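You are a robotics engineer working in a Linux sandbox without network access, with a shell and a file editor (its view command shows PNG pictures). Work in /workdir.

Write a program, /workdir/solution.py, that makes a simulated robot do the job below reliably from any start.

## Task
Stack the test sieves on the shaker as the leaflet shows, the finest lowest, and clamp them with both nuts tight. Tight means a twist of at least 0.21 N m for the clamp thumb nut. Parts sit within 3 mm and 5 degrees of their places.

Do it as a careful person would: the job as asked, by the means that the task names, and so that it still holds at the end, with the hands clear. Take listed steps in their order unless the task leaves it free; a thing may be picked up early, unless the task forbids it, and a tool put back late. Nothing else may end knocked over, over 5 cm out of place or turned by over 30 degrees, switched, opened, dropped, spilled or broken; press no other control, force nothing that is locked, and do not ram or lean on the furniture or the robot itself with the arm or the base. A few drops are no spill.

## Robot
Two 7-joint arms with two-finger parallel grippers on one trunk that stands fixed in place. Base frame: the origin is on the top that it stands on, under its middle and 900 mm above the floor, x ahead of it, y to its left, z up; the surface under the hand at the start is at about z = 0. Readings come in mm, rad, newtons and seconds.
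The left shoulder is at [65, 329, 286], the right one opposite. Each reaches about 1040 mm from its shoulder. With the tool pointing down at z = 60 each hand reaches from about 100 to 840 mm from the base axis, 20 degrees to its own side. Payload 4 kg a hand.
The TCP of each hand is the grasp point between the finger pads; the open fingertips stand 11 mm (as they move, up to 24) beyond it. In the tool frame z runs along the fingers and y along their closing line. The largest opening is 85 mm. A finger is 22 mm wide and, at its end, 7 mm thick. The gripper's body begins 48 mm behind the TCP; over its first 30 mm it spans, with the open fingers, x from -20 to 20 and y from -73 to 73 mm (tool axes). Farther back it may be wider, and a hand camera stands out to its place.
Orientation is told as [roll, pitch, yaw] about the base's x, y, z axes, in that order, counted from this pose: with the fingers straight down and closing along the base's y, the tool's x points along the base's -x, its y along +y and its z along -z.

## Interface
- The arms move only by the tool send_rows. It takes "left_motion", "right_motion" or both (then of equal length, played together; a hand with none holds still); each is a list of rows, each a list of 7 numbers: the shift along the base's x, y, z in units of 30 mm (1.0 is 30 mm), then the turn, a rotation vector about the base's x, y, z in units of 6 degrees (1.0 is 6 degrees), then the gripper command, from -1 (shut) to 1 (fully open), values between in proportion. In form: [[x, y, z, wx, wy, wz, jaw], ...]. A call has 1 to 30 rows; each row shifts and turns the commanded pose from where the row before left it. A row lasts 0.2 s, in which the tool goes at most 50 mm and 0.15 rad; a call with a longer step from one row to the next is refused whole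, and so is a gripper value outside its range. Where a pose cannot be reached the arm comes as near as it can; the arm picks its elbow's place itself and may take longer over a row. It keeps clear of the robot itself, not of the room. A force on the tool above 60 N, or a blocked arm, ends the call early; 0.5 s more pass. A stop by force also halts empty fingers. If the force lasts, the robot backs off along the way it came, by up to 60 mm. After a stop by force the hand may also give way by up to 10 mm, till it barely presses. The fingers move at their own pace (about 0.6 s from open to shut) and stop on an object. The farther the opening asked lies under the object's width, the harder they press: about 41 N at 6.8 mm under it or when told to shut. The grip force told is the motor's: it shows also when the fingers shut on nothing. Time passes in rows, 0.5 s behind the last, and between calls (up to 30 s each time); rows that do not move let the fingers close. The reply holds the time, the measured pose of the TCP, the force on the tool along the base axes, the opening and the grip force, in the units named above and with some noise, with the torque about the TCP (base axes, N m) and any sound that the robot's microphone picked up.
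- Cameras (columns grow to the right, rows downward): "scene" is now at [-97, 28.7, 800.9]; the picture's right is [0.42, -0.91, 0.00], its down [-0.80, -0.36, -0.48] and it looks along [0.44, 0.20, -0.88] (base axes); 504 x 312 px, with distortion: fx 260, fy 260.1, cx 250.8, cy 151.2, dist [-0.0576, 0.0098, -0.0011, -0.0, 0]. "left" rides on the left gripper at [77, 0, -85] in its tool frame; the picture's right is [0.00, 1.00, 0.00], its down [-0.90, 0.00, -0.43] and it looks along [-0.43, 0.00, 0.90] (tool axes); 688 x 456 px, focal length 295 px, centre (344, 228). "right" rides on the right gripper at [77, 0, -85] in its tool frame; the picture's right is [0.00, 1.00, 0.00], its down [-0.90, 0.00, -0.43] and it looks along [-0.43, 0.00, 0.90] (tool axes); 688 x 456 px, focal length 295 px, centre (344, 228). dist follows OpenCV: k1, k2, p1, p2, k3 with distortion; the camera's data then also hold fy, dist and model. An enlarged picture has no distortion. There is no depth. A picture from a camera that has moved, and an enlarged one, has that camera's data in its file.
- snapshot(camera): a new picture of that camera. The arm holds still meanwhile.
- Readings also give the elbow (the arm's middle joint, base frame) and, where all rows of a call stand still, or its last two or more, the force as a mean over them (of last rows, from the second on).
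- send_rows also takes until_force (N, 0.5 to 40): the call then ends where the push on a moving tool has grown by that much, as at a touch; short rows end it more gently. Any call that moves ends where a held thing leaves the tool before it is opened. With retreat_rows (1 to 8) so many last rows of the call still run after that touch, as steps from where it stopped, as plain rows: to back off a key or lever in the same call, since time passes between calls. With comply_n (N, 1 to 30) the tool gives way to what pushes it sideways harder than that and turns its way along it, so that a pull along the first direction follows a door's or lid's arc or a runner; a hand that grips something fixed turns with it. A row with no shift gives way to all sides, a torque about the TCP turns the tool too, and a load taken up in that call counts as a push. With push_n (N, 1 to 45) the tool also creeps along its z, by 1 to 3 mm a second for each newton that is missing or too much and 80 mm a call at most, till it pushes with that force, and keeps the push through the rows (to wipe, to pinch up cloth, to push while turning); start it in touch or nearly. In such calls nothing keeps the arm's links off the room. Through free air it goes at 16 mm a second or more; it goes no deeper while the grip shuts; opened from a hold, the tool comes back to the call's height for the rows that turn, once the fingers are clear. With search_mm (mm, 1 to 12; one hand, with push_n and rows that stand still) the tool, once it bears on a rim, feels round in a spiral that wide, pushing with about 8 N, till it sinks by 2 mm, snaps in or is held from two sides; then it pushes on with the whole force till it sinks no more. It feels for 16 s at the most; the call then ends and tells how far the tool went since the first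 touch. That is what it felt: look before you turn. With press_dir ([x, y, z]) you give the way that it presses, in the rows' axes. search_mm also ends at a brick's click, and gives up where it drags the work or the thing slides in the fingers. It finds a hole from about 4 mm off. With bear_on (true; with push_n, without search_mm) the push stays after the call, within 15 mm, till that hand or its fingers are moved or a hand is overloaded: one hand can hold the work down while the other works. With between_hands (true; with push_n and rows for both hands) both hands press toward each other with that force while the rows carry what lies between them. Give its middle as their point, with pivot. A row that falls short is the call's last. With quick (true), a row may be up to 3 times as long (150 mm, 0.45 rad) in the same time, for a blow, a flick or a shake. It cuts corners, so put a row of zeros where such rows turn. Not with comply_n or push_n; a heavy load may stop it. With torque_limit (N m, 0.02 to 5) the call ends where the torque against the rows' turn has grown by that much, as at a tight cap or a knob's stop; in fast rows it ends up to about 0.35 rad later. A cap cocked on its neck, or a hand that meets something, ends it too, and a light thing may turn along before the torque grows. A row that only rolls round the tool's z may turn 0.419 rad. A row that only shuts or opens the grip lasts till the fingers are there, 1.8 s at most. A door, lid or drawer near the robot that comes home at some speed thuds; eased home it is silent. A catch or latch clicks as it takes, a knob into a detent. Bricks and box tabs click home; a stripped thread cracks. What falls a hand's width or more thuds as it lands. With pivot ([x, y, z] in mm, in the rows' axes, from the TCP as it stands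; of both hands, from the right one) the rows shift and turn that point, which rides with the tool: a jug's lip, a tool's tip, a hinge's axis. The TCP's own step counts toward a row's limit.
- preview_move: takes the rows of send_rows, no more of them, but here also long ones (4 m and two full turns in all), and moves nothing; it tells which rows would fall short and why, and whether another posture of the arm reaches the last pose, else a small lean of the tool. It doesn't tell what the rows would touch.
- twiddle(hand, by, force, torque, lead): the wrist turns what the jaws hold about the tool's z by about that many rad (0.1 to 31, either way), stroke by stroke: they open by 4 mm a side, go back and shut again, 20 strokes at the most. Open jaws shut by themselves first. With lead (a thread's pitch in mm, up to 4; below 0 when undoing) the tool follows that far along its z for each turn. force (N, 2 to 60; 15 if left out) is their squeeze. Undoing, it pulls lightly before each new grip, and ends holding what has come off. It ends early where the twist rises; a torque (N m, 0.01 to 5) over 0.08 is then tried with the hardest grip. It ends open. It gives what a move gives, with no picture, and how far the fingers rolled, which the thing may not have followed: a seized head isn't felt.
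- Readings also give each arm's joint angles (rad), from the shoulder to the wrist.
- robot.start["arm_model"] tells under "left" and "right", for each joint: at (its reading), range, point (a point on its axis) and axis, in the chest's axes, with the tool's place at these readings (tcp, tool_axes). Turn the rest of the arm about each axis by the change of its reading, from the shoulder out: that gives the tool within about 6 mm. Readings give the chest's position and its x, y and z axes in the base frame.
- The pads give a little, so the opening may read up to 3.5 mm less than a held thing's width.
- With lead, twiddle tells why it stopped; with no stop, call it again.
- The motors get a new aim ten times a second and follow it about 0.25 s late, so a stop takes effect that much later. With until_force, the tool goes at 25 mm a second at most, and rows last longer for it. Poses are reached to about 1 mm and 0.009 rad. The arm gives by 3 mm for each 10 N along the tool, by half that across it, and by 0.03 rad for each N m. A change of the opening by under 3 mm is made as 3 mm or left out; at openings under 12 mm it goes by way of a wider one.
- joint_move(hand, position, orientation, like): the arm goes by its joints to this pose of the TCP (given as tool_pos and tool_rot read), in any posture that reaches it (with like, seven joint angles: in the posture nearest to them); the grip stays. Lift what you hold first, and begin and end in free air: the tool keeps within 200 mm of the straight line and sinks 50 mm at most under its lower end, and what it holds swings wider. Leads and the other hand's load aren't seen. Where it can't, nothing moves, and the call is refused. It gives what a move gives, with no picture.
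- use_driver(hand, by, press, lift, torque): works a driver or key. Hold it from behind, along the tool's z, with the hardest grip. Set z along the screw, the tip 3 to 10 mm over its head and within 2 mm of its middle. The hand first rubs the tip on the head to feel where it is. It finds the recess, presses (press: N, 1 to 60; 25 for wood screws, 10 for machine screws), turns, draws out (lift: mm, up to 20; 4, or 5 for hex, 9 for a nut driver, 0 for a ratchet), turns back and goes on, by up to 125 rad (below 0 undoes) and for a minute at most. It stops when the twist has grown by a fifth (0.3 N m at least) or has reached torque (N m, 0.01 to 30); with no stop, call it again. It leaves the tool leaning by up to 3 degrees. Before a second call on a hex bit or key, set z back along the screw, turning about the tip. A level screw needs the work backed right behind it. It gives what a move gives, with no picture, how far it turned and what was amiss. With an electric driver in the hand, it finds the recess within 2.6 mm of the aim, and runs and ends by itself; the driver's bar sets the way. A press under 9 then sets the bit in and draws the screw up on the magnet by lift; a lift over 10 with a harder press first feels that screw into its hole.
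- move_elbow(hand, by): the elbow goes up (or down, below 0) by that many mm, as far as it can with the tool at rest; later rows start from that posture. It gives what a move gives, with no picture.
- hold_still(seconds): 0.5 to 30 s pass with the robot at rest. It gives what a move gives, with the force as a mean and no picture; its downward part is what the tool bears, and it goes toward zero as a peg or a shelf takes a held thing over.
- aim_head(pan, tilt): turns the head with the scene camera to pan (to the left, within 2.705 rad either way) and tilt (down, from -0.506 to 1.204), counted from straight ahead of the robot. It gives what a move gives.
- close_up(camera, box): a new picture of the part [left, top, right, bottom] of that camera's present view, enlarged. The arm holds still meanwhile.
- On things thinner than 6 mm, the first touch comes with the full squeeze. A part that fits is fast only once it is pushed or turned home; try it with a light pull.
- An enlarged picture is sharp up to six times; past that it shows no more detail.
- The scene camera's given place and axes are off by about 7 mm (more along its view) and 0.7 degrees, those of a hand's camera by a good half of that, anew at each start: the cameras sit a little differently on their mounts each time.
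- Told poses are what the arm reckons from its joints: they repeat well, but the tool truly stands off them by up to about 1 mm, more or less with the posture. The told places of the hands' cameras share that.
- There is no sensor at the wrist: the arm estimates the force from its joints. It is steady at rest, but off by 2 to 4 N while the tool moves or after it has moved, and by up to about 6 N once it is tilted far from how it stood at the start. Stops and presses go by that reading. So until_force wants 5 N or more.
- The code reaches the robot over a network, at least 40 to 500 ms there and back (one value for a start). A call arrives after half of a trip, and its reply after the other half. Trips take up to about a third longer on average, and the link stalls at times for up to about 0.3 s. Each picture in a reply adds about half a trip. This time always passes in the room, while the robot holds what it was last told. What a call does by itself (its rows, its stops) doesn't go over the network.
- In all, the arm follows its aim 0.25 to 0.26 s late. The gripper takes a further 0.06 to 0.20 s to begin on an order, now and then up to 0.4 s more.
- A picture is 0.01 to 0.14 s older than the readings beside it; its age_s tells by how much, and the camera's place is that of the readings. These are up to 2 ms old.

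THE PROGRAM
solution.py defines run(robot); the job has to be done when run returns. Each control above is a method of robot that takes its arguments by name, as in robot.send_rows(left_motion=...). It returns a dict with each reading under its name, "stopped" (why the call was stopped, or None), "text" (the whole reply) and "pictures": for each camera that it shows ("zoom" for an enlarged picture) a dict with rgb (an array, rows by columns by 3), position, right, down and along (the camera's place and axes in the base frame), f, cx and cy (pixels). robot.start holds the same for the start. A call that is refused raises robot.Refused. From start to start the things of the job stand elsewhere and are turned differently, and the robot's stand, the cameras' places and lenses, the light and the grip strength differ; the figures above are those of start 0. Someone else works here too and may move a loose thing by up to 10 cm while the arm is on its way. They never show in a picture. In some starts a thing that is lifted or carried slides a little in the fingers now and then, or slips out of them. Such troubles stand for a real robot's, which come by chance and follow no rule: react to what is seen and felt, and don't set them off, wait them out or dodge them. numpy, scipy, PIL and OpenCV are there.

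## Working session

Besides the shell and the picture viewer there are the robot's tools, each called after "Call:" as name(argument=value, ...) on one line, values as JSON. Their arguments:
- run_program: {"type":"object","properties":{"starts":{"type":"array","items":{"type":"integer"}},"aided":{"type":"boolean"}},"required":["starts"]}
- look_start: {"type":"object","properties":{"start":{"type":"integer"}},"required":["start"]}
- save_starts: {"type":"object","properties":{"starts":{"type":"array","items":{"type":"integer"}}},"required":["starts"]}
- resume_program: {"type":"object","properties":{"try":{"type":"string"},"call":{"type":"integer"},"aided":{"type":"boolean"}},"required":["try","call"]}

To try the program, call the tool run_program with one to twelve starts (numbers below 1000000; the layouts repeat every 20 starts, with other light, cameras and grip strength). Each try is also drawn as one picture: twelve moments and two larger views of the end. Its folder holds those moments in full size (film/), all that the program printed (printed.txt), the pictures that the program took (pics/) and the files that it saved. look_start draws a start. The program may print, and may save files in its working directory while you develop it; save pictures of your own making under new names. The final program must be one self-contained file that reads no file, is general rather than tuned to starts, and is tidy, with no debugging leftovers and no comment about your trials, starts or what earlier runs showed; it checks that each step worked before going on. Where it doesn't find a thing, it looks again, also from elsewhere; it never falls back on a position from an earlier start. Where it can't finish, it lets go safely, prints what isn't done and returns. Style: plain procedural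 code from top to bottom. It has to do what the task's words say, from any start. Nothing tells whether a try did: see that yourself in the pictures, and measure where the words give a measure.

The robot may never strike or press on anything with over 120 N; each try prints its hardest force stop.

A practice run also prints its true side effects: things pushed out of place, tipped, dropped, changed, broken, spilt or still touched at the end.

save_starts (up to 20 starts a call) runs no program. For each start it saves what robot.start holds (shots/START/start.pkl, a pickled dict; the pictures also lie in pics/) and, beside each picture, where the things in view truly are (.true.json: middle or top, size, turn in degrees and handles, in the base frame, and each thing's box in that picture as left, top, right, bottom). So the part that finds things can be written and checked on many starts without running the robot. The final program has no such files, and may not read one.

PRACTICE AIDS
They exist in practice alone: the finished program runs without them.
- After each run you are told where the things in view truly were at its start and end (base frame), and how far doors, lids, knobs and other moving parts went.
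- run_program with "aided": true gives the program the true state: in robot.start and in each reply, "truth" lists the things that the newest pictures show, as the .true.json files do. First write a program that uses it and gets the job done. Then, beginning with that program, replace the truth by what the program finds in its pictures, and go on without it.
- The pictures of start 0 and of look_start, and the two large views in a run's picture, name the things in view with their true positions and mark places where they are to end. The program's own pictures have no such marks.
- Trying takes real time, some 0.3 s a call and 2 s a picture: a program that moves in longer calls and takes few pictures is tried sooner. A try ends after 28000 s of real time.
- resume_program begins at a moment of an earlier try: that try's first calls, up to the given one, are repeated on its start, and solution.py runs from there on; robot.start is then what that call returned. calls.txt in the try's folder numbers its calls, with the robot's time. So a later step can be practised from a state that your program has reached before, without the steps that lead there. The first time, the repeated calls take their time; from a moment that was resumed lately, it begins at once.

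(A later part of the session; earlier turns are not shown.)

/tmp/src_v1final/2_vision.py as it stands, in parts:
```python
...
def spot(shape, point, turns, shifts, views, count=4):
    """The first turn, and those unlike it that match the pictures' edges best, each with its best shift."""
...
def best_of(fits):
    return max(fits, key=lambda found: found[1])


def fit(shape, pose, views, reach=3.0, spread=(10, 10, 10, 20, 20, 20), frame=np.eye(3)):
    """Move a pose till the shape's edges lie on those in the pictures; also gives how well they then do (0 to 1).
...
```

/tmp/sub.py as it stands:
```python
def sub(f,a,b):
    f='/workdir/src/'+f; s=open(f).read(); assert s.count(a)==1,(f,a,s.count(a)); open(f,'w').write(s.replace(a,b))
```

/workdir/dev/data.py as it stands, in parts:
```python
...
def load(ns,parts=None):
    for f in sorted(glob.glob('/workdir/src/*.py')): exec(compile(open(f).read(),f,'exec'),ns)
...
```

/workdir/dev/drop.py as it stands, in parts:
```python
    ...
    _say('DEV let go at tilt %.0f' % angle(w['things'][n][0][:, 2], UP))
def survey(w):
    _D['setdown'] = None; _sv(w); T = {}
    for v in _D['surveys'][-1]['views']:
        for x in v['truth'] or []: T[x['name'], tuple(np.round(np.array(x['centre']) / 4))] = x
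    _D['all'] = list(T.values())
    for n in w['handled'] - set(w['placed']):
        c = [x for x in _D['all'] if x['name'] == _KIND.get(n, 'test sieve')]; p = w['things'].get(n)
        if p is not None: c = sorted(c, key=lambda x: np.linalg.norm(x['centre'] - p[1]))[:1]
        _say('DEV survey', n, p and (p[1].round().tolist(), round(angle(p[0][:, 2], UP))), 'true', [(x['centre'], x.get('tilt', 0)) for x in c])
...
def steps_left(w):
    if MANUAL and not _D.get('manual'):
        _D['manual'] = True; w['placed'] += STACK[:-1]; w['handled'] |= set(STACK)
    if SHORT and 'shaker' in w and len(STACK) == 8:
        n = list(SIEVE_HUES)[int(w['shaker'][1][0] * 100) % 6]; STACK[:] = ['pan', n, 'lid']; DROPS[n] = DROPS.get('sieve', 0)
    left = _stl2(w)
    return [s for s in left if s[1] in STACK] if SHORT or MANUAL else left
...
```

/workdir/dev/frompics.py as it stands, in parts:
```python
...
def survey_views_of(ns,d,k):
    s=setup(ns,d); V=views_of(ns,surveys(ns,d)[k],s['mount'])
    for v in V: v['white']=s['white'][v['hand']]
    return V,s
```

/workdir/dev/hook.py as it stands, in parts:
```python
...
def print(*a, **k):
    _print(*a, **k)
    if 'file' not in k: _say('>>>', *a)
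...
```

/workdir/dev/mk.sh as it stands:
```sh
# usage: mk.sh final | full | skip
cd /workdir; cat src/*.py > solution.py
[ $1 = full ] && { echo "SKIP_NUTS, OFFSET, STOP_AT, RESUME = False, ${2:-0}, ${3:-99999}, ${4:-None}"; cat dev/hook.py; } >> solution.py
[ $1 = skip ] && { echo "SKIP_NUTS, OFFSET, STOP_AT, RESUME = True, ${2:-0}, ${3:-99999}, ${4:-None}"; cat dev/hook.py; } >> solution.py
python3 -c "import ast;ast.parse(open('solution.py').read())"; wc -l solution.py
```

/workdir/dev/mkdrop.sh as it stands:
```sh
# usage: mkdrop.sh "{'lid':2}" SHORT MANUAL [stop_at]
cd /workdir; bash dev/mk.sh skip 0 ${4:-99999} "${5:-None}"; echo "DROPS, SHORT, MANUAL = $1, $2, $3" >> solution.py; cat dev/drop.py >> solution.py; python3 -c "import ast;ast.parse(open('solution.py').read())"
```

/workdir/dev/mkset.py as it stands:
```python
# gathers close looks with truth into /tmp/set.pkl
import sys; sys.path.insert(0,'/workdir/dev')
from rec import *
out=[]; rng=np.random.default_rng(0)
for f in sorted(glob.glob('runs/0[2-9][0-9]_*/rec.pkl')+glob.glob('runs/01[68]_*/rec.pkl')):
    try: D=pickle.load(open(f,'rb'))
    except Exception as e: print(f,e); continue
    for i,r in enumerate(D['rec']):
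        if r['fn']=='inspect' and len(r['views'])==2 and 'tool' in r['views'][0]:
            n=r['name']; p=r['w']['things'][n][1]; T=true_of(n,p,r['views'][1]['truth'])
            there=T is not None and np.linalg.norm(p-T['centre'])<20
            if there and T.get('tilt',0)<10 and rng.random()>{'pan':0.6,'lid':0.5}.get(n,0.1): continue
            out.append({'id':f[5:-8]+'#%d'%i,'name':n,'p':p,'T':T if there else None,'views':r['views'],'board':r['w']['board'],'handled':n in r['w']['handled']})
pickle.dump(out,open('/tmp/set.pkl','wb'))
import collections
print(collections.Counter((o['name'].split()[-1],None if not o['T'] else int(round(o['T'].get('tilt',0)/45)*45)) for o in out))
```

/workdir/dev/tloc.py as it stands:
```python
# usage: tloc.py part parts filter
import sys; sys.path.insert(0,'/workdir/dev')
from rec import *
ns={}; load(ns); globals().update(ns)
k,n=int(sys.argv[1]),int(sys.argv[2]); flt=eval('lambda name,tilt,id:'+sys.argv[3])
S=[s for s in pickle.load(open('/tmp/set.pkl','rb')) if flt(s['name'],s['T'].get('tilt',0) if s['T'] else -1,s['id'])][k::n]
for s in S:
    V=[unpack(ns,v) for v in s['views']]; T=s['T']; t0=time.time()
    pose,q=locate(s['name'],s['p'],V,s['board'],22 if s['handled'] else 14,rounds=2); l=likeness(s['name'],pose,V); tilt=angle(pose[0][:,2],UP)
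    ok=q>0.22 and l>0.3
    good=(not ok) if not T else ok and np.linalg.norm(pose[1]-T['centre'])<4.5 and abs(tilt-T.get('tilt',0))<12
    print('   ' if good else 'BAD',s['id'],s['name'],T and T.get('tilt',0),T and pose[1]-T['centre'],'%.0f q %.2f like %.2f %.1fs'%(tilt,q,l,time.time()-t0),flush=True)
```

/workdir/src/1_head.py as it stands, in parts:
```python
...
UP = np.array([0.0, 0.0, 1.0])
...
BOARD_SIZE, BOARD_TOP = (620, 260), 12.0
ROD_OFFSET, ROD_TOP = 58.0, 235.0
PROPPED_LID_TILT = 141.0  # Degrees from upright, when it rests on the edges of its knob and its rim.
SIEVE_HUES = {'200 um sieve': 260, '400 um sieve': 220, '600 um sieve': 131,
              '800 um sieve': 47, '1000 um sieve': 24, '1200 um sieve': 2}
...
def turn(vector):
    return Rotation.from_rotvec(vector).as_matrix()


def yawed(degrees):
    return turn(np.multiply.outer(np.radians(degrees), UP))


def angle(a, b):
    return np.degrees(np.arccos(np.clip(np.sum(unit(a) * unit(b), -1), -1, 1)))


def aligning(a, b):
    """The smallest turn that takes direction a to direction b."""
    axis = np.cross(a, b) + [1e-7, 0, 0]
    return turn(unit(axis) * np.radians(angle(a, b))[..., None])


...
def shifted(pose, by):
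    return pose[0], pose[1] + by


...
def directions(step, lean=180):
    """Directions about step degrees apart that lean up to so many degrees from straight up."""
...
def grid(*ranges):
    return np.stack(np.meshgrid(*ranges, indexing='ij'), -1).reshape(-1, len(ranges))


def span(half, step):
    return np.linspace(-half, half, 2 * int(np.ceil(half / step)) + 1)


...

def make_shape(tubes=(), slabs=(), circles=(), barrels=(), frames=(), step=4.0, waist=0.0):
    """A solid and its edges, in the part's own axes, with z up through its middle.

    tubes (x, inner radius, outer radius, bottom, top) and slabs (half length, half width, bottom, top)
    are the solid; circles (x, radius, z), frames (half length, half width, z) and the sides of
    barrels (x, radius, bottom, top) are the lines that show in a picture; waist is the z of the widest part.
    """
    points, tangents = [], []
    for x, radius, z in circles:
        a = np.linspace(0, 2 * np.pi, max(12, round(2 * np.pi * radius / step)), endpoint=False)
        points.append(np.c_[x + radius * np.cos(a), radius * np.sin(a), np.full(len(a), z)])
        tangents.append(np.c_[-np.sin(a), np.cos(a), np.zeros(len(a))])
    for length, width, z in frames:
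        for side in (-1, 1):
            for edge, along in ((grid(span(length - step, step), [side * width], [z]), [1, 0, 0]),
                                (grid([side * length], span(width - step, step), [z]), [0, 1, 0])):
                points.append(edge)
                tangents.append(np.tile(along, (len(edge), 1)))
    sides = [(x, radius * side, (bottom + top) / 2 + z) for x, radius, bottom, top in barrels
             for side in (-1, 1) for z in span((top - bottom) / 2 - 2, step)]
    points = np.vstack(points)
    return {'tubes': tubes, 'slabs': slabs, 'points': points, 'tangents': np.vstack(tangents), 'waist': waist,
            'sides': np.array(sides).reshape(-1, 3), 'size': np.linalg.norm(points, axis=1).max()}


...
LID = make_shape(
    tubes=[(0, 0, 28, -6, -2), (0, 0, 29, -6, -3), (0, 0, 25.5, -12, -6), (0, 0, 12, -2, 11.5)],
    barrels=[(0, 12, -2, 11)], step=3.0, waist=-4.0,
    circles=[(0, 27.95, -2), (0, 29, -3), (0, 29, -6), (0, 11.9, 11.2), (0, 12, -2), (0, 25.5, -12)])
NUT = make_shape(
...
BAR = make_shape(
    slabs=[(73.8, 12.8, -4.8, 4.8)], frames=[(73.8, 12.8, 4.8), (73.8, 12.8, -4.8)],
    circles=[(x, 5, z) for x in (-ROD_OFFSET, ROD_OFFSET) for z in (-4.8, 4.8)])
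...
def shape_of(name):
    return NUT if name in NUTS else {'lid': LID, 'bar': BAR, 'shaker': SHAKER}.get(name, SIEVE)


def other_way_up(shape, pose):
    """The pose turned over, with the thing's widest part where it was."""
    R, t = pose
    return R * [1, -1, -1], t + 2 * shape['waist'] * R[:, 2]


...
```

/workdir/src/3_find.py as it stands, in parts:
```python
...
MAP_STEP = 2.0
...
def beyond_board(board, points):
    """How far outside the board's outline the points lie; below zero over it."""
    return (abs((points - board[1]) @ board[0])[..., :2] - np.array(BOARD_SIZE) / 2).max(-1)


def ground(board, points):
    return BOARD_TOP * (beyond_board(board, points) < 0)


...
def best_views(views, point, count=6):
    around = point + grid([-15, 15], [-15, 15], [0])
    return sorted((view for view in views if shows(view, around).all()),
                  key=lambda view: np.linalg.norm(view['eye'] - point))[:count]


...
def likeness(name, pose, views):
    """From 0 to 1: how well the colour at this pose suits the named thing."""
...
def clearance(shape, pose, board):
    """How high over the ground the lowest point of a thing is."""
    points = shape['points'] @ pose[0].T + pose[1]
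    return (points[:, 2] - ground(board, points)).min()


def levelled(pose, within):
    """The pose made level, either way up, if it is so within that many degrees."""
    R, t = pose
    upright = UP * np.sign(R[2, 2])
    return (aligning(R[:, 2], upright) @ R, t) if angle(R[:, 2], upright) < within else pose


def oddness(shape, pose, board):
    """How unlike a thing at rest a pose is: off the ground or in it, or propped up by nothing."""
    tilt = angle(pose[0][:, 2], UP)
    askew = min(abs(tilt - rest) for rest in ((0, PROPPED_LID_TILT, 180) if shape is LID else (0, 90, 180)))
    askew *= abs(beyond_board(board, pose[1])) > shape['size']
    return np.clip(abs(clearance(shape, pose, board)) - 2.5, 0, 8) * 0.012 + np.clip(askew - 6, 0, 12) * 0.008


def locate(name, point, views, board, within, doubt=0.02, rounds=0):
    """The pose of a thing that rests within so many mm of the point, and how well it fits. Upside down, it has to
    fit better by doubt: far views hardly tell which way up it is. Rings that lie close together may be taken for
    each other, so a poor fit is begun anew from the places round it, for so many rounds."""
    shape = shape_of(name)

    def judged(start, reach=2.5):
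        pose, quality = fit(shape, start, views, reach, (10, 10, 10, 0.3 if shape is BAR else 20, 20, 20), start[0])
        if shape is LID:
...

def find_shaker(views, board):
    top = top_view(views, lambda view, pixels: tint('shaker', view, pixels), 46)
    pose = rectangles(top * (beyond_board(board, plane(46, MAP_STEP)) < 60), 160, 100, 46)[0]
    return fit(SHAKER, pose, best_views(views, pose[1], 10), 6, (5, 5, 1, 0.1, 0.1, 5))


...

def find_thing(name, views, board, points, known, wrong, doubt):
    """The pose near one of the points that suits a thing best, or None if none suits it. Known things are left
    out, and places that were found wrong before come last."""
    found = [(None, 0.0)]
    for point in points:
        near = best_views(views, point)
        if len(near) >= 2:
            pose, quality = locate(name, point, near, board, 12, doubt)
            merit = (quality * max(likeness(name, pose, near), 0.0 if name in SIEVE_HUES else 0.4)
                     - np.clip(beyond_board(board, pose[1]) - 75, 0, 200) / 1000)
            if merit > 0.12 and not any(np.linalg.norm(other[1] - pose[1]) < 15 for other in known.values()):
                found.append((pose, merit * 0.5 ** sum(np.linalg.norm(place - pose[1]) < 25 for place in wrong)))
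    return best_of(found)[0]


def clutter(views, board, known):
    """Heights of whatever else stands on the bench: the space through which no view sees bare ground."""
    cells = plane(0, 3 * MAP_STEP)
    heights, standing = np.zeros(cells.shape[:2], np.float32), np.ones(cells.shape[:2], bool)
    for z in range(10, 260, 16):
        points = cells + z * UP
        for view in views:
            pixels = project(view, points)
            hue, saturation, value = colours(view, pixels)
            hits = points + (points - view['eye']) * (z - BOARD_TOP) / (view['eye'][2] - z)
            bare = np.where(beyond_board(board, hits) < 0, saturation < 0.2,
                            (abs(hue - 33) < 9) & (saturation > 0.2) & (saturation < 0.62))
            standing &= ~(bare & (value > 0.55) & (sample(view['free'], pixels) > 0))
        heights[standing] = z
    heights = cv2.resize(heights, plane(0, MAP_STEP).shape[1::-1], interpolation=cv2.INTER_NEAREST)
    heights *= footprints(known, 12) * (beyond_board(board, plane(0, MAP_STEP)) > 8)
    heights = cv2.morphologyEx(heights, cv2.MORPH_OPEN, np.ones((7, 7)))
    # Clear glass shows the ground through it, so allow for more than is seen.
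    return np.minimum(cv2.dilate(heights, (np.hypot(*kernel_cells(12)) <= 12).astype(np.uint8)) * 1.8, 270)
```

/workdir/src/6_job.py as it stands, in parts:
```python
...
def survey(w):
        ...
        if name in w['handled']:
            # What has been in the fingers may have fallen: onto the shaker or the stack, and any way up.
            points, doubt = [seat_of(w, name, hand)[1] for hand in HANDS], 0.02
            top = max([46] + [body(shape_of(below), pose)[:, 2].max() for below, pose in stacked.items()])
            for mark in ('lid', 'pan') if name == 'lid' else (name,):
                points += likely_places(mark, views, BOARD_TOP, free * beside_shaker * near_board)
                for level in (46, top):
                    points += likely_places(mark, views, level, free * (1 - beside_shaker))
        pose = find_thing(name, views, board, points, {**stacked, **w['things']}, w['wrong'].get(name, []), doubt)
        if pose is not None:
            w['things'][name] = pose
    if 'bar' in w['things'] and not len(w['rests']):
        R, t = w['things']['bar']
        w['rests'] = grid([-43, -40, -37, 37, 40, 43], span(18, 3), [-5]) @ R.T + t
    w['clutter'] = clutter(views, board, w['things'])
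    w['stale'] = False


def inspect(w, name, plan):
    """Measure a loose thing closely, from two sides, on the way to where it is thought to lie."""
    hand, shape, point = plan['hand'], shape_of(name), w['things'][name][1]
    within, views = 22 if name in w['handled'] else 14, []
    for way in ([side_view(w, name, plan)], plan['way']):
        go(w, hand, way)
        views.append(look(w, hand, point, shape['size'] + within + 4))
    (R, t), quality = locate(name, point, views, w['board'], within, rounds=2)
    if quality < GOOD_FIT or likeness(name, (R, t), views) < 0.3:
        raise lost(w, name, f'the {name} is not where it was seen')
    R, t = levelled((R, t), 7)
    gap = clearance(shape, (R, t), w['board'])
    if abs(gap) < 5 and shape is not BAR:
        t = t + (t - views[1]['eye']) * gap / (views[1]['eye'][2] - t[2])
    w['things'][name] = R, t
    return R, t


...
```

```bash
cd /workdir; cat > /tmp/e.py <<'P'
import sys; sys.path.insert(0,'/tmp')
from sub import sub
sub('1_head.py',"PROPPED_LID_TILT = 141.0  # Degrees from upright, when it rests on the edges of its knob and its rim.\n","")
sub('1_head.py','''def make_shape(tubes=(), slabs=(), circles=(), barrels=(), frames=(), step=4.0, waist=0.0):''',
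 '''def make_shape(tubes=(), slabs=(), circles=(), barrels=(), frames=(), step=4.0, waist=0.0, rests=(0, 90, 180)):''')
sub('1_head.py','''are the lines that show in a picture; waist is the z of the widest part.
''','''are the lines that show in a picture; waist is the z of the widest part;
    rests are the tilts (degrees from upright) at which the thing can lie on level ground.
''')
sub('1_head.py',''''sides': np.array(sides).reshape(-1, 3), 'size': np.linalg.norm(points, axis=1).max()}''',
 ''''sides': np.array(sides).reshape(-1, 3), 'size': np.linalg.norm(points, axis=1).max(), 'rests': rests}''')
sub('1_head.py','''    tubes=[(0, 0, 28, -6, -2), (0, 0, 29, -6, -3), (0, 0, 25.5, -12, -6), (0, 0, 12, -2, 11.5)],
    barrels=[(0, 12, -2, 11)], step=3.0, waist=-4.0,
    circles=[(0, 27.95, -2), (0, 29, -3), (0, 29, -6), (0, 11.9, 11.2), (0, 12, -2), (0, 25.5, -12)])''',
'''    tubes=[(0, 0, 28, -6, -2), (0, 0, 29, -6, -3), (0, 0, 25.4, -10.5, -6), (0, 0, 24, -12, -6), (0, 0, 12, -2, 11.5)],
    barrels=[(0, 12, -2, 11)], step=3.0, waist=-4.0, rests=(0, 141, 180),
    circles=[(0, 27.95, -2), (0, 29, -3), (0, 29, -6), (0, 11.9, 11.2), (0, 12, -2), (0, 25.5, -6), (0, 24, -12)])''')
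sub('3_find.py','''    askew = min(abs(tilt - rest) for rest in ((0, PROPPED_LID_TILT, 180) if shape is LID else (0, 90, 180)))
    askew *= abs(beyond_board(board, pose[1])) > shape['size']
''','''    askew = min(abs(tilt - rest) for rest in shape['rests']) * (abs(beyond_board(board, pose[1])) > shape['size'])
''')
s=open('/workdir/src/3_find.py').read()
a=s.index('def locate'); b=s.index('def find_shaker')
new='''def locate(name, guess, views, board, within, doubt=0.02, rounds=0):
    """The pose of a thing that rests within so many mm of the guessed pose, and how well it fits. Upside down, it
    has to fit better by doubt: far views hardly tell which way up it is. Rings that lie close together may be taken
    for each other, so a poor fit is begun anew from the places round it, for so many rounds."""
    shape, point = shape_of(name), guess[1]

    def judged(start, reach=2.5):
        pose, quality = fit(shape, start, views, reach, (10, 10, 10, 0.3 if shape is BAR else 20, 20, 20), start[0])
        if shape is LID:
            quality *= max(likeness(name, pose, views), 0.5)
        return pose, quality - oddness(shape, pose, board) - doubt * (angle(pose[0][:, 2], UP) / 180) ** 2

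    steps = span(within, shape['size'] / 22)
    shifts = grid(steps, steps, steps)
    if shape is BAR:
        return best_of(judged(start) for start in spot(shape, point, yawed(np.arange(0, 180, 3)), shifts, views))
    starts = spot(shape, point, np.vstack([guess[0][None], aligning(UP, directions(15))]), shifts, views)
    for tilt in shape['rests']:
        turns = yawed(np.arange(0, 360, 6 if 0 < tilt < 180 else 360)) @ turn([0, np.radians(tilt), 0])
        heights = np.array([0, BOARD_TOP]) - (shape['points'] @ turns[0, 2]).min() - point[2]
        if abs(heights).min() < 20:
            starts.append(spot(shape, point, turns, grid(steps, steps, heights), views, 1)[-1])
    best = best_of(judged(start) for start in starts + [guess] * bool(rounds))
    best = best_of([best, judged(other_way_up(shape, best[0]))])
    for _ in range(rounds):
        if best[1] < 0.4:
            poses = [levelled(pose, 12) for pose in (best[0], other_way_up(shape, best[0]))]
            starts = [shifted(pose, by - clearance(shape, pose, board) * UP)
                      for pose in poses for by in grid([-2.5, 0, 2.5], [-2.5, 0, 2.5], [0])]
            best = best_of([best] + [judged(start, 1.5) for start in starts])
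    return best


'''
s=s[:a]+new+s[b:]
a=s.index('def find_thing'); b=s.index('def clutter')
new='''def candidates(name, views, board, points, known, doubt):
    """The poses near these points that may be the named thing, each with its merit; known things are left out."""
    found = []
    for k, point in enumerate(points):
        near = best_views(views, point)
        if len(near) >= 2 and all(np.linalg.norm(other - point) > 6 for other in points[:k]):
            pose, quality = locate(name, (np.eye(3), point), near, board, 12, doubt)
            merit = (quality * max(likeness(name, pose, near), 0.0 if name in SIEVE_HUES else 0.4)
                     - np.clip(beyond_board(board, pose[1]) - 75, 0, 200) / 1000)
            if merit > 0.12 and all(np.linalg.norm(other[1] - pose[1]) > 15 for other in known.values()):
                found.append((pose, merit))
    return found


'''
open('/workdir/src/3_find.py','w').write(s[:a]+new+s[b:])
sub('6_job.py','''        pose = find_thing(name, views, board, points, {**stacked, **w['things']}, w['wrong'].get(name, []), doubt)
        if pose is not None:
            w['things'][name] = pose
''','''        found = candidates(name, views, board, points, {**stacked, **w['things']}, doubt)
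        if found:
            w['things'][name] = best_of((pose, merit * trust(w, name, pose[1])) for pose, merit in found)[0]
''')
sub('6_job.py','''    w['clutter'] = clutter(views, board, w['things'])
''','''    w['clutter'] = clutter(views, board, w['things'])
    if not w['handled']:
        w['fixtures'] = cells[w['clutter'] > 0]
''')
sub('6_job.py','''def survey(w):''','''def trust(w, name, place):
    """How likely a thing is at a place: less where it was sought in vain, or where something else has always stood."""
    in_vain = sum(np.linalg.norm(other - place) < 25 for other in w['wrong'].get(name, []))
    taken = name in w['handled'] and (abs(w['fixtures'] - place)[:, :2].max(1) < MAP_STEP).any()
    return 0.7 ** in_vain * (0.5 if taken else 1)


def survey(w):''')
sub('6_job.py',"locate(name, point, views, w['board'], within, rounds=2)","locate(name, w['things'][name], views, w['board'], within, rounds=2)")
P
python3 /tmp/e.py
sed -i "s/'p':p,/'p':r['w']['things'][n],/" dev/mkset.py
sed -i "s/^    if MANUAL and not _D.get('manual'):/    if MANUAL and 'fixtures' not in w: w['fixtures'] = _pk.load(open('\/tmp\/fix%d.pkl' % MANUAL, 'rb'))\n&/" dev/drop.py
python3 dev/mkset.py
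export OMP_NUM_THREADS=1 OPENBLAS_NUM_THREADS=1; for k in 0 1; do python3 dev/tloc.py $k 2 True > /tmp/o$k.txt & done; wait; cat /tmp/o0.txt /tmp/o1.txt | sort -k2 > /tmp/o.txt; wc -l /tmp/o.txt; grep -E "BAD|pan 180|lid|None" /tmp/o.txt
```

```text
Counter({('sieve', 0): 21, ('pan', 0): 20, ('nut', 180): 11, ('sieve', 45): 10, ('lid', 0): 10, ('pan', None): 9, ('pan', 180): 8, ('nut', 45): 5, ('nut', 0): 5, ('nut', 90): 5, ('bar', 0): 3, ('lid', 135): 3, ('sieve', None): 2, ('pan', 45): 2, ('pan', 90): 2, ('lid', None): 2, ('sieve', 90): 1})
119 /tmp/o.txt
BAD 016_start66#12 200 um sieve None None 0 q 0.64 like 1.00 0.7s
BAD 026_start510#19 pan None None 80 q 0.22 like 1.00 1.6s
    018_start73#49 800 um sieve None None 106 q 0.37 like 0.00 1.6s
    018_start73#78 lid 0 [ 0.22 -0.19 -1.02] 0 q 0.46 like 1.00 0.6s
    016_start66#57 lid 0 [ 0.32 -0.24 -1.16] 0 q 0.52 like 1.00 0.7s
    024_start77#55 lid 0 [ 0.33 -0.73 -0.89] 0 q 0.50 like 1.00 0.6s
    016_start61#52 lid 0 [ 0.76  1.4  -0.78] 1 q 0.51 like 1.00 0.7s
    018_start62#58 lid 0 [ 1.04 -0.23 -0.96] 1 q 0.46 like 1.00 0.7s
    024_start78#55 lid 0 [-0.01  0.71 -1.48] 0 q 0.52 like 1.00 0.7s
    023_start73#58 lid 0 [-0.25 -0.46 -0.87] 0 q 0.50 like 1.00 0.6s
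    018_start64#58 lid 0 [-0.32  0.17 -0.33] 0 q 0.42 like 1.00 0.6s
    018_start70#55 lid 0 [-0.72 -0.73 -1.63] 1 q 0.48 like 1.00 0.6s
    023_start72#63 lid 0 [-0.83 -0.06  0.16] 0 q 0.47 like 1.00 0.6s
    030_start96#2 lid 141 [ 0.19  0.99 -1.61] 141 q 0.35 like 1.00 2.1s
    030_start96#0 lid 141 [ 2.83  1.86 -2.52] 141 q 0.32 like 1.00 2.1s
    030_start96#4 lid 141 [0.32 0.52 0.14] 141 q 0.31 like 1.00 2.1s
    030_start96#1 lid None None 1 q 0.15 like 1.00 2.1s
    030_start96#3 lid None None 4 q 0.16 like 1.00 2.1s
    026_start503#26 pan 180 [ 0.25 -0.24  0.17] 179 q 0.36 like 1.00 1.8s
    026_start503#28 pan 180 [ 0.31  0.86 -1.95] 180 q 0.38 like 1.00 1.8s
    026_start503#24 pan 180 [ 0.41  0.61 -0.72] 179 q 0.35 like 1.00 1.8s
    026_start510#18 pan 180 [ 0.51  1.61 -2.17] 179 q 0.34 like 1.00 1.8s
    026_start503#23 pan 180 [ 0.97  0.5  -2.54] 179 q 0.31 like 1.00 1.8s
    026_start510#16 pan 180 [ 1.48 -0.17 -1.92] 179 q 0.32 like 1.00 1.8s
    026_start503#30 pan 180 [-0.23  0.61 -0.5 ] 176 q 0.36 like 1.00 1.8s
    026_start510#17 pan 180 [-0.28  1.7  -1.61] 179 q 0.26 like 1.00 1.8s
    026_start503#7 pan None None 153 q 0.12 like 1.00 1.8s
    026_start503#15 pan None None 52 q 0.09 like 1.00 1.8s
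    026_start510#20 pan None None 6 q 0.10 like 0.51 1.7s
    026_start503#11 pan None None 63 q 0.15 like 1.00 1.7s
    026_start503#19 pan None None 74 q 0.10 like 1.00 1.7s
    026_start510#3 pan None None 87 q 0.07 like 1.00 1.7s
    026_start510#7 pan None None 88 q 0.07 like 1.00 1.8s
    026_start503#3 pan None None 97 q 0.06 like 1.00 1.8s
```

```bash
cd /workdir; cat > /tmp/a.py <<'P'
import sys; sys.path.insert(0,'/workdir/dev')
from frompics import *
ns={}; load(ns); globals().update(ns)
d,n={'96':('runs/029_start96',16),'91':('runs/029_start91',11)}[sys.argv[1]]
V,s=survey_views_of(ns,d,0); ns['look_around']=lambda w:V
w={**s,'placed':[],'handled':set(),'nuts':{},'wrong':{},'rests':np.zeros((0,3))}
t0=time.time(); ns['survey'](w); pickle.dump(w['fixtures'],open('/tmp/fix%d.pkl'%n,'wb')); print(len(w['fixtures']),time.time()-t0,{k:(p[1].round().tolist(),round(angle(p[0][:,2],UP))) for k,p in w['things'].items()})
for p in ([522,-55,15],[414,394,11],[532,-88,10],[576,143,27],[545,-39,14],[278,218,29],[315,91,24]):
    w['handled']={'lid'}; print(p,trust(w,'lid',np.array(p)),end='; ')
P
export OMP_NUM_THREADS=1 OPENBLAS_NUM_THREADS=1; python3 /tmp/a.py 96 > /tmp/o0.txt & python3 /tmp/a.py 91 > /tmp/o1.txt; wait; cat /tmp/o0.txt /tmp/o1.txt; bash dev/mkdrop.sh "{}" False 11 600
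```

```text
81549 51.93828320503235 {'200 um sieve': ([464.0, 82.0, 25.0], 3), '400 um sieve': ([274.0, -127.0, 24.0], 2), '600 um sieve': ([253.0, 304.0, 23.0], 5), '800 um sieve': ([443.0, -106.0, 25.0], 2), '1000 um sieve': ([325.0, 180.0, 25.0], 2), '1200 um sieve': ([310.0, -254.0, 26.0], 3), 'bar': ([251.0, 31.0, 23.0], 0), 'lid': ([432.0, 209.0, 21.0], 5), 'pan': ([444.0, -254.0, 24.0], 1), 'first nut': ([227.0, -333.0, 6.0], 2), 'second nut': ([172.0, 300.0, 6.0], 1)}
[522, -55, 15] 0.5; [414, 394, 11] 0.5; [532, -88, 10] 0.5; [576, 143, 27] 0.5; [545, -39, 14] 0.5; [278, 218, 29] 1.0; [315, 91, 24] 1.0; 86226 51.32257056236267 {'200 um sieve': ([423.0, 118.0, 24.0], 3), '400 um sieve': ([228.0, -178.0, 24.0], 4), '600 um sieve': ([216.0, 216.0, 23.0], 5), '800 um sieve': ([459.0, -69.0, 25.0], 2), '1000 um sieve': ([448.0, 15.0, 25.0], 3), '1200 um sieve': ([274.0, -300.0, 24.0], 5), 'bar': ([243.0, -23.0, 22.0], 0), 'lid': ([334.0, 209.0, 26.0], 1), 'pan': ([369.0, -296.0, 25.0], 2), 'first nut': ([243.0, 109.0, 18.0], 1), 'second nut': ([192.0, -295.0, 11.0], 15)}
[522, -55, 15] 1.0; [414, 394, 11] 0.5; [532, -88, 10] 0.5; [576, 143, 27] 0.5; [545, -39, 14] 1.0; [278, 218, 29] 1.0; [315, 91, 24] 1.0; 1642 solution.py
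```

Call:
resume_program(try="029_start91", call=473, aided=true)

```text
start 91: the program ran to its end; ended at 1297 s after 205 calls; force stops 0; side effects: none; picture: runs/031_start91/film.png
truly, at the start (base frame, mm): sieve shaker middle [343.0, -20.0, 123.0], turned -88.0 degrees; catch pan middle [370.0, -296.0, 25.0], turned 47.0 degrees; test sieve middle [422.0, 117.0, 25.0], turned -147.0 degrees; test sieve middle [229.0, -179.0, 25.0], turned 38.0 degrees; test sieve middle [215.0, 215.0, 25.0], turned -135.0 degrees; test sieve middle [458.0, -70.0, 25.0], turned 5.0 degrees; test sieve middle [448.0, 14.0, 25.0], turned 44.0 degrees; test sieve middle [275.0, -300.0, 25.0], turned 102.0 degrees; sieve lid middle [333.0, 209.0, 24.0], turned -80.0 degrees; clamp bar middle [243.0, -23.0, 25.0], turned -88.0 degrees; clamp thumb nut middle [242.0, 109.0, 20.0], turned -121.0 degrees; clamp thumb nut middle [193.0, -295.0, 15.0], turned -90.0 degrees; print key middle [593.0, -160.0, 79.0], slid to -0.0 (shut 0.0, open 3.0); label printer cover middle [661.0, -120.0, 91.0], turned to -0.0 degrees (shut 0.0, open 95.0); sealer jaw middle [640.0, -451.0, 160.0], turned to -24.0 degrees (shut -24.0, open 0.0); sieve stack leaflet middle [638.0, 221.0, 133.0], turned -93.0 degrees
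truly, at the end (base frame, mm): sieve shaker middle [343.0, -20.0, 123.0], turned -88.0 degrees; catch pan middle [343.0, -20.0, 59.0], turned -100.0 degrees; test sieve middle [343.0, -19.0, 79.0], turned 163.0 degrees; test sieve middle [343.0, -20.0, 99.0], turned -165.0 degrees; test sieve middle [343.0, -20.0, 119.0], turned -149.0 degrees; test sieve middle [343.0, -20.0, 139.0], turned 179.0 degrees; test sieve middle [343.0, -20.0, 159.0], turned 20.0 degrees; test sieve middle [343.0, -20.0, 179.0], turned 9.0 degrees; sieve lid middle [343.0, -19.0, 198.0], turned 82.0 degrees; clamp bar middle [243.0, -23.0, 25.0], turned -88.0 degrees; clamp thumb nut middle [243.0, 109.0, 20.0], turned -121.0 degrees; clamp thumb nut middle [193.0, -295.0, 15.0], turned -90.0 degrees; teal t-shirt middle [98.0, 734.0, 32.0], its own corners (two of the hem, then the upper outer ends) [[19.0, 729.0, 1.0], [91.0, 739.0, 1.0], [147.0, 636.0, 1.0], [43.0, 811.0, 1.0]], the middle of its top edge [182.0, 712.0, 5.0], 20% lying open; bench brush middle [250.0, 670.0, 7.0], turned -82.0 degrees; probe thermometer middle [249.0, 443.0, 9.0], turned -100.0 degrees; sample pouch middle [320.0, -645.0, 6.0]
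truly, parts that move: print key slides from 0 (shut) to 3 (open) mm: -0 at the start, -0 to -0 on the way, -0 at the end; label printer cover turns from 0 (shut) to 95 (open) degrees: -0 at the start, -0 to -0 on the way, -0 at the end; sealer jaw turns from -24 (shut) to 0 (open) degrees: -24 at the start, -24 to -24 on the way, -24 at the end; grinder crank turns from 0 (shut) to 360 (open) degrees: -0 at the start, -0 to -0 on the way, -0 at the end; sealer timer dial turns from 0 (shut) to 100 (open) degrees: 0 at the start, 0 to 0 on the way, 0 at the end
The sieves are stacked and both nuts are tight.
```

```bash
cd /workdir; cut -c1-190 runs/031_start91/log.txt | grep -v -E "bias|c[0-9]+ survey"
```

```text
   994 DEV survey lid ([316.0, 92.0, 25.0], 179) true [([315.0, 91.0, 24.0], 180)]
   994 c68 plan_grasp lid left slant 51 lean 130
  1037 c76 inspect lid #0 q 0.50 at [315.   90.5  23.2] tilt 180.0 err [ 0.  -0.5 -0.8] true tilt 180
  1037 c76 plan_grasp lid left slant 50 lean 130
  1052 c84 pick lid #1 q 0.54 at [315.8  92.4  23.5] tilt 179.7 err [ -25.2  -80.6 -292.5] true tilt 180 held [ 4.1  0.  16.2] lean 130.0 open 58.1
  1052 c85 measure_held lid #2 q 0.47 at [339.6 173.3 315.5] tilt 179.8 err [-0.4  0.3 -0.5] true tilt 180 held [ 3.8 -0.8 16.8] lean 129.8 open 58.1
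  1052 c85 plan_placing lid none
  1076 c97 set_down lid 
  1076 DEV let go at tilt 80
  1200 DEV survey lid ([362.0, -182.0, 25.0], 2) true [([362.0, -183.0, 24.0], 0)]
  1200 c161 plan_grasp lid right slant 2 lean 0
  1239 c168 inspect lid #3 q 0.41 at [ 361.9 -182.5   24. ] tilt 0.0 err [-0.1  0.5  0. ] true tilt 0
  1239 c168 plan_grasp lid right slant 0 lean 0
  1252 c176 pick lid #4 q 0.43 at [ 362.  -182.8   22.9] tilt 0.3 err [   1.     0.2 -283.1] true tilt 0 held [ 0.3 -0.  25.6] lean 0.3 open 23.8
  1252 c177 measure_held lid #5 q 0.45 at [ 361.6 -182.6  305.7] tilt 0.5 err [-0.4  0.4 -1.3] true tilt 0 held [-0.4 -0.9 25. ] lean 0.4 open 23.8
  1252 c177 plan_placing lid ok
  1268 c184 measure_seat lid #6 q 0.40 at [342.4 -18.9 235. ] tilt 0.0 err [-0.6  1.1]
  1268 c185 measure_stack stack #7 q 0.64 at [342.8 -19.4 178.9] tilt 0.0 err [-0.2  0.6 -0.1] true tilt 0
  1268 c186 measure_held lid #8 q 0.57 at [350.1 -96.5 268.4] tilt 0.4 err [-0.9  0.5 -1.6] true tilt 1 held [ 0.1 -0.1 25.8] lean 0.5 open 23.8
  1272 c189 measure_held lid #9 q 0.51 at [342.6 -19.3 223.2] tilt 0.2 err [-0.4  0.7 -0.8] true tilt 1 held [ 0.  -0.2 25.6] lean 0.5 open 23.8
  1278 c191 lower_into lid True above [ 0.1  0.  -1.7] F [-0.8 -1.   5.9]
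  1280 c194 straighten lid left [ 0.2 -0.  -1.7]
  1284 c197 check_seated lid #10 q 0.59 at [342.5 -18.9 196.6] tilt 0.4 err [-0.5  0.1 -1.4] true tilt 0
  1297 >>> The sieves are stacked and both nuts are tight.
```

```bash
cd /workdir; ls; wc -l src/*; ls runs | tail -8; cat dev/mk.sh; cat dev/mkdrop.sh; cat dev/drop.py
```

```text
dev
pics
runs
shots
solution.py
src
start0
  217 src/1_head.py
  224 src/2_vision.py
  245 src/3_find.py
  159 src/4_arm.py
  212 src/5_plan.py
  441 src/6_job.py
 1498 total
029_start94
029_start95
029_start96
029_start97
029_start98
029_start99
030_start96
031_start91
# usage: mk.sh final | full | skip
cd /workdir; cat src/*.py > solution.py
[ $1 = full ] && { echo "SKIP_NUTS, OFFSET, STOP_AT, RESUME = False, ${2:-0}, ${3:-99999}, ${4:-None}"; cat dev/hook.py; } >> solution.py
[ $1 = skip ] && { echo "SKIP_NUTS, OFFSET, STOP_AT, RESUME = True, ${2:-0}, ${3:-99999}, ${4:-None}"; cat dev/hook.py; } >> solution.py
python3 -c "import ast;ast.parse(open('solution.py').read())"; wc -l solution.py
# usage: mkdrop.sh "{'lid':2}" SHORT MANUAL [stop_at]
cd /workdir; bash dev/mk.sh skip 0 ${4:-99999} "${5:-None}"; echo "DROPS, SHORT, MANUAL = $1, $2, $3" >> solution.py; cat dev/drop.py >> solution.py; python3 -c "import ast;ast.parse(open('solution.py').read())"

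# ================= practice drops
_inst, _pg, _seat_of, _stl2, _run2 = install, plan_grasp, seat_of, steps_left, run
MOST_TRIES = 30
def _drop(w, name):
    global plan_grasp
    rng = np.random.default_rng(int(w['reply']['time'] * 10))
    if name != 'bar': plan_grasp = lambda w, n, pose, now=None: _pg(w, n, other_way_up(shape_of(n), pose), now)
    try: pick(w, name)
    finally: plan_grasp = _pg
    held = w['held']; hand = held['hand']; rooms = room_map(w, name); points = gripper_points(85)
    places = grid(span(220, 20), span(50, 10), [0]) @ w['board'][0].T + w['board'][1]
    ring = np.vstack([yawed(np.arange(0, 360, 20))[:, :, 0] * r for r in (0, 20, 40)]) + 2 * UP
    free = room(rooms, ring, np.eye(3), places); places = places[free >= min(12, free.max())]
    want = rng.uniform(105, 150) if name != 'bar' else 50
    for k in range(20000):
        R = tool_axes(rng.uniform(-30, 30), rng.uniform(-88, 88), rng.uniform(0, 360))
        if abs(angle(R @ held['pose'][0][:, 2], UP) - want) > 5 + k / 300: continue
        t = places[rng.integers(len(places))] + UP * rng.uniform(150, 310) - R @ held['pose'][1]
        way = [(R, np.r_[t[:2], 345]), (R, t)]
        if posture(w, hand, R, np.array([t, way[0][1]]))[1].min() > 0.15 and room(rooms, points, R, t) > 20 and passable(w, hand, way, rooms, points): break
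    else:
        set_down(w); return
    go(w, hand, way); let_go(w, 85); note(w, hand, w['robot'].hold_still(seconds=3)); back_out(w, hand)
    w['stale'] = True; DROPS[name] -= 1; w['failed'].pop(name, 0); w['wrong'].pop(name, 0)
    _say('DEV dropped', name, 'from', t, 'tilt %.0f' % angle(R @ held['pose'][0][:, 2], UP))
def install(w, name):
    if DROPS.get(name, 0) > 0 and name in w['things'] and angle(w['things'][name][0][:, 2], UP) < 30 and _tilt(w, name) < 30: return _drop(w, name)
    return _inst(w, name)
def _tilt(w, name):
    c = [x for x in _D.get('all', []) if x['name'] == _KIND.get(name, 'test sieve') and np.linalg.norm(x['centre'] - w['things'][name][1]) < 15]
    return 0 if w['stale'] is False and _D.get('setdown') == name else c[0].get('tilt', 0) if c else 99
_sd, _sv = set_down, survey
def set_down(w):
    n = w['held']['name']; _sd(w); _D['setdown'] = n if not w['stale'] else None
    _say('DEV let go at tilt %.0f' % angle(w['things'][n][0][:, 2], UP))
def survey(w):
    _D['setdown'] = None; _sv(w); T = {}
    for v in _D['surveys'][-1]['views']:
        for x in v['truth'] or []: T[x['name'], tuple(np.round(np.array(x['centre']) / 4))] = x
    _D['all'] = list(T.values())
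    for n in w['handled'] - set(w['placed']):
        c = [x for x in _D['all'] if x['name'] == _KIND.get(n, 'test sieve')]; p = w['things'].get(n)
        if p is not None: c = sorted(c, key=lambda x: np.linalg.norm(x['centre'] - p[1]))[:1]
        _say('DEV survey', n, p and (p[1].round().tolist(), round(angle(p[0][:, 2], UP))), 'true', [(x['centre'], x.get('tilt', 0)) for x in c])
def seat_of(w, name, hand):
    R, t = _seat_of(w, name, hand)
    return (R, np.r_[t[:2], 58 + 20 * STACK.index('lid')]) if name == 'lid' else (R, t)
def steps_left(w):
    if MANUAL and 'fixtures' not in w: w['fixtures'] = _pk.load(open('/tmp/fix%d.pkl' % MANUAL, 'rb'))
    if MANUAL and not _D.get('manual'):
        _D['manual'] = True; w['placed'] += STACK[:-1]; w['handled'] |= set(STACK)
    if SHORT and 'shaker' in w and len(STACK) == 8:
        n = list(SIEVE_HUES)[int(w['shaker'][1][0] * 100) % 6]; STACK[:] = ['pan', n, 'lid']; DROPS[n] = DROPS.get('sieve', 0)
    left = _stl2(w)
    return [s for s in left if s[1] in STACK] if SHORT or MANUAL else left
def run(robot):
    if MANUAL:
        s = _pk.load(open('/workdir/shots/%d/start.pkl' % MANUAL, 'rb')); robot.start = {**s, **{k: v for k, v in robot.start.items() if k != 'pictures'}}
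    _run2(robot)
```

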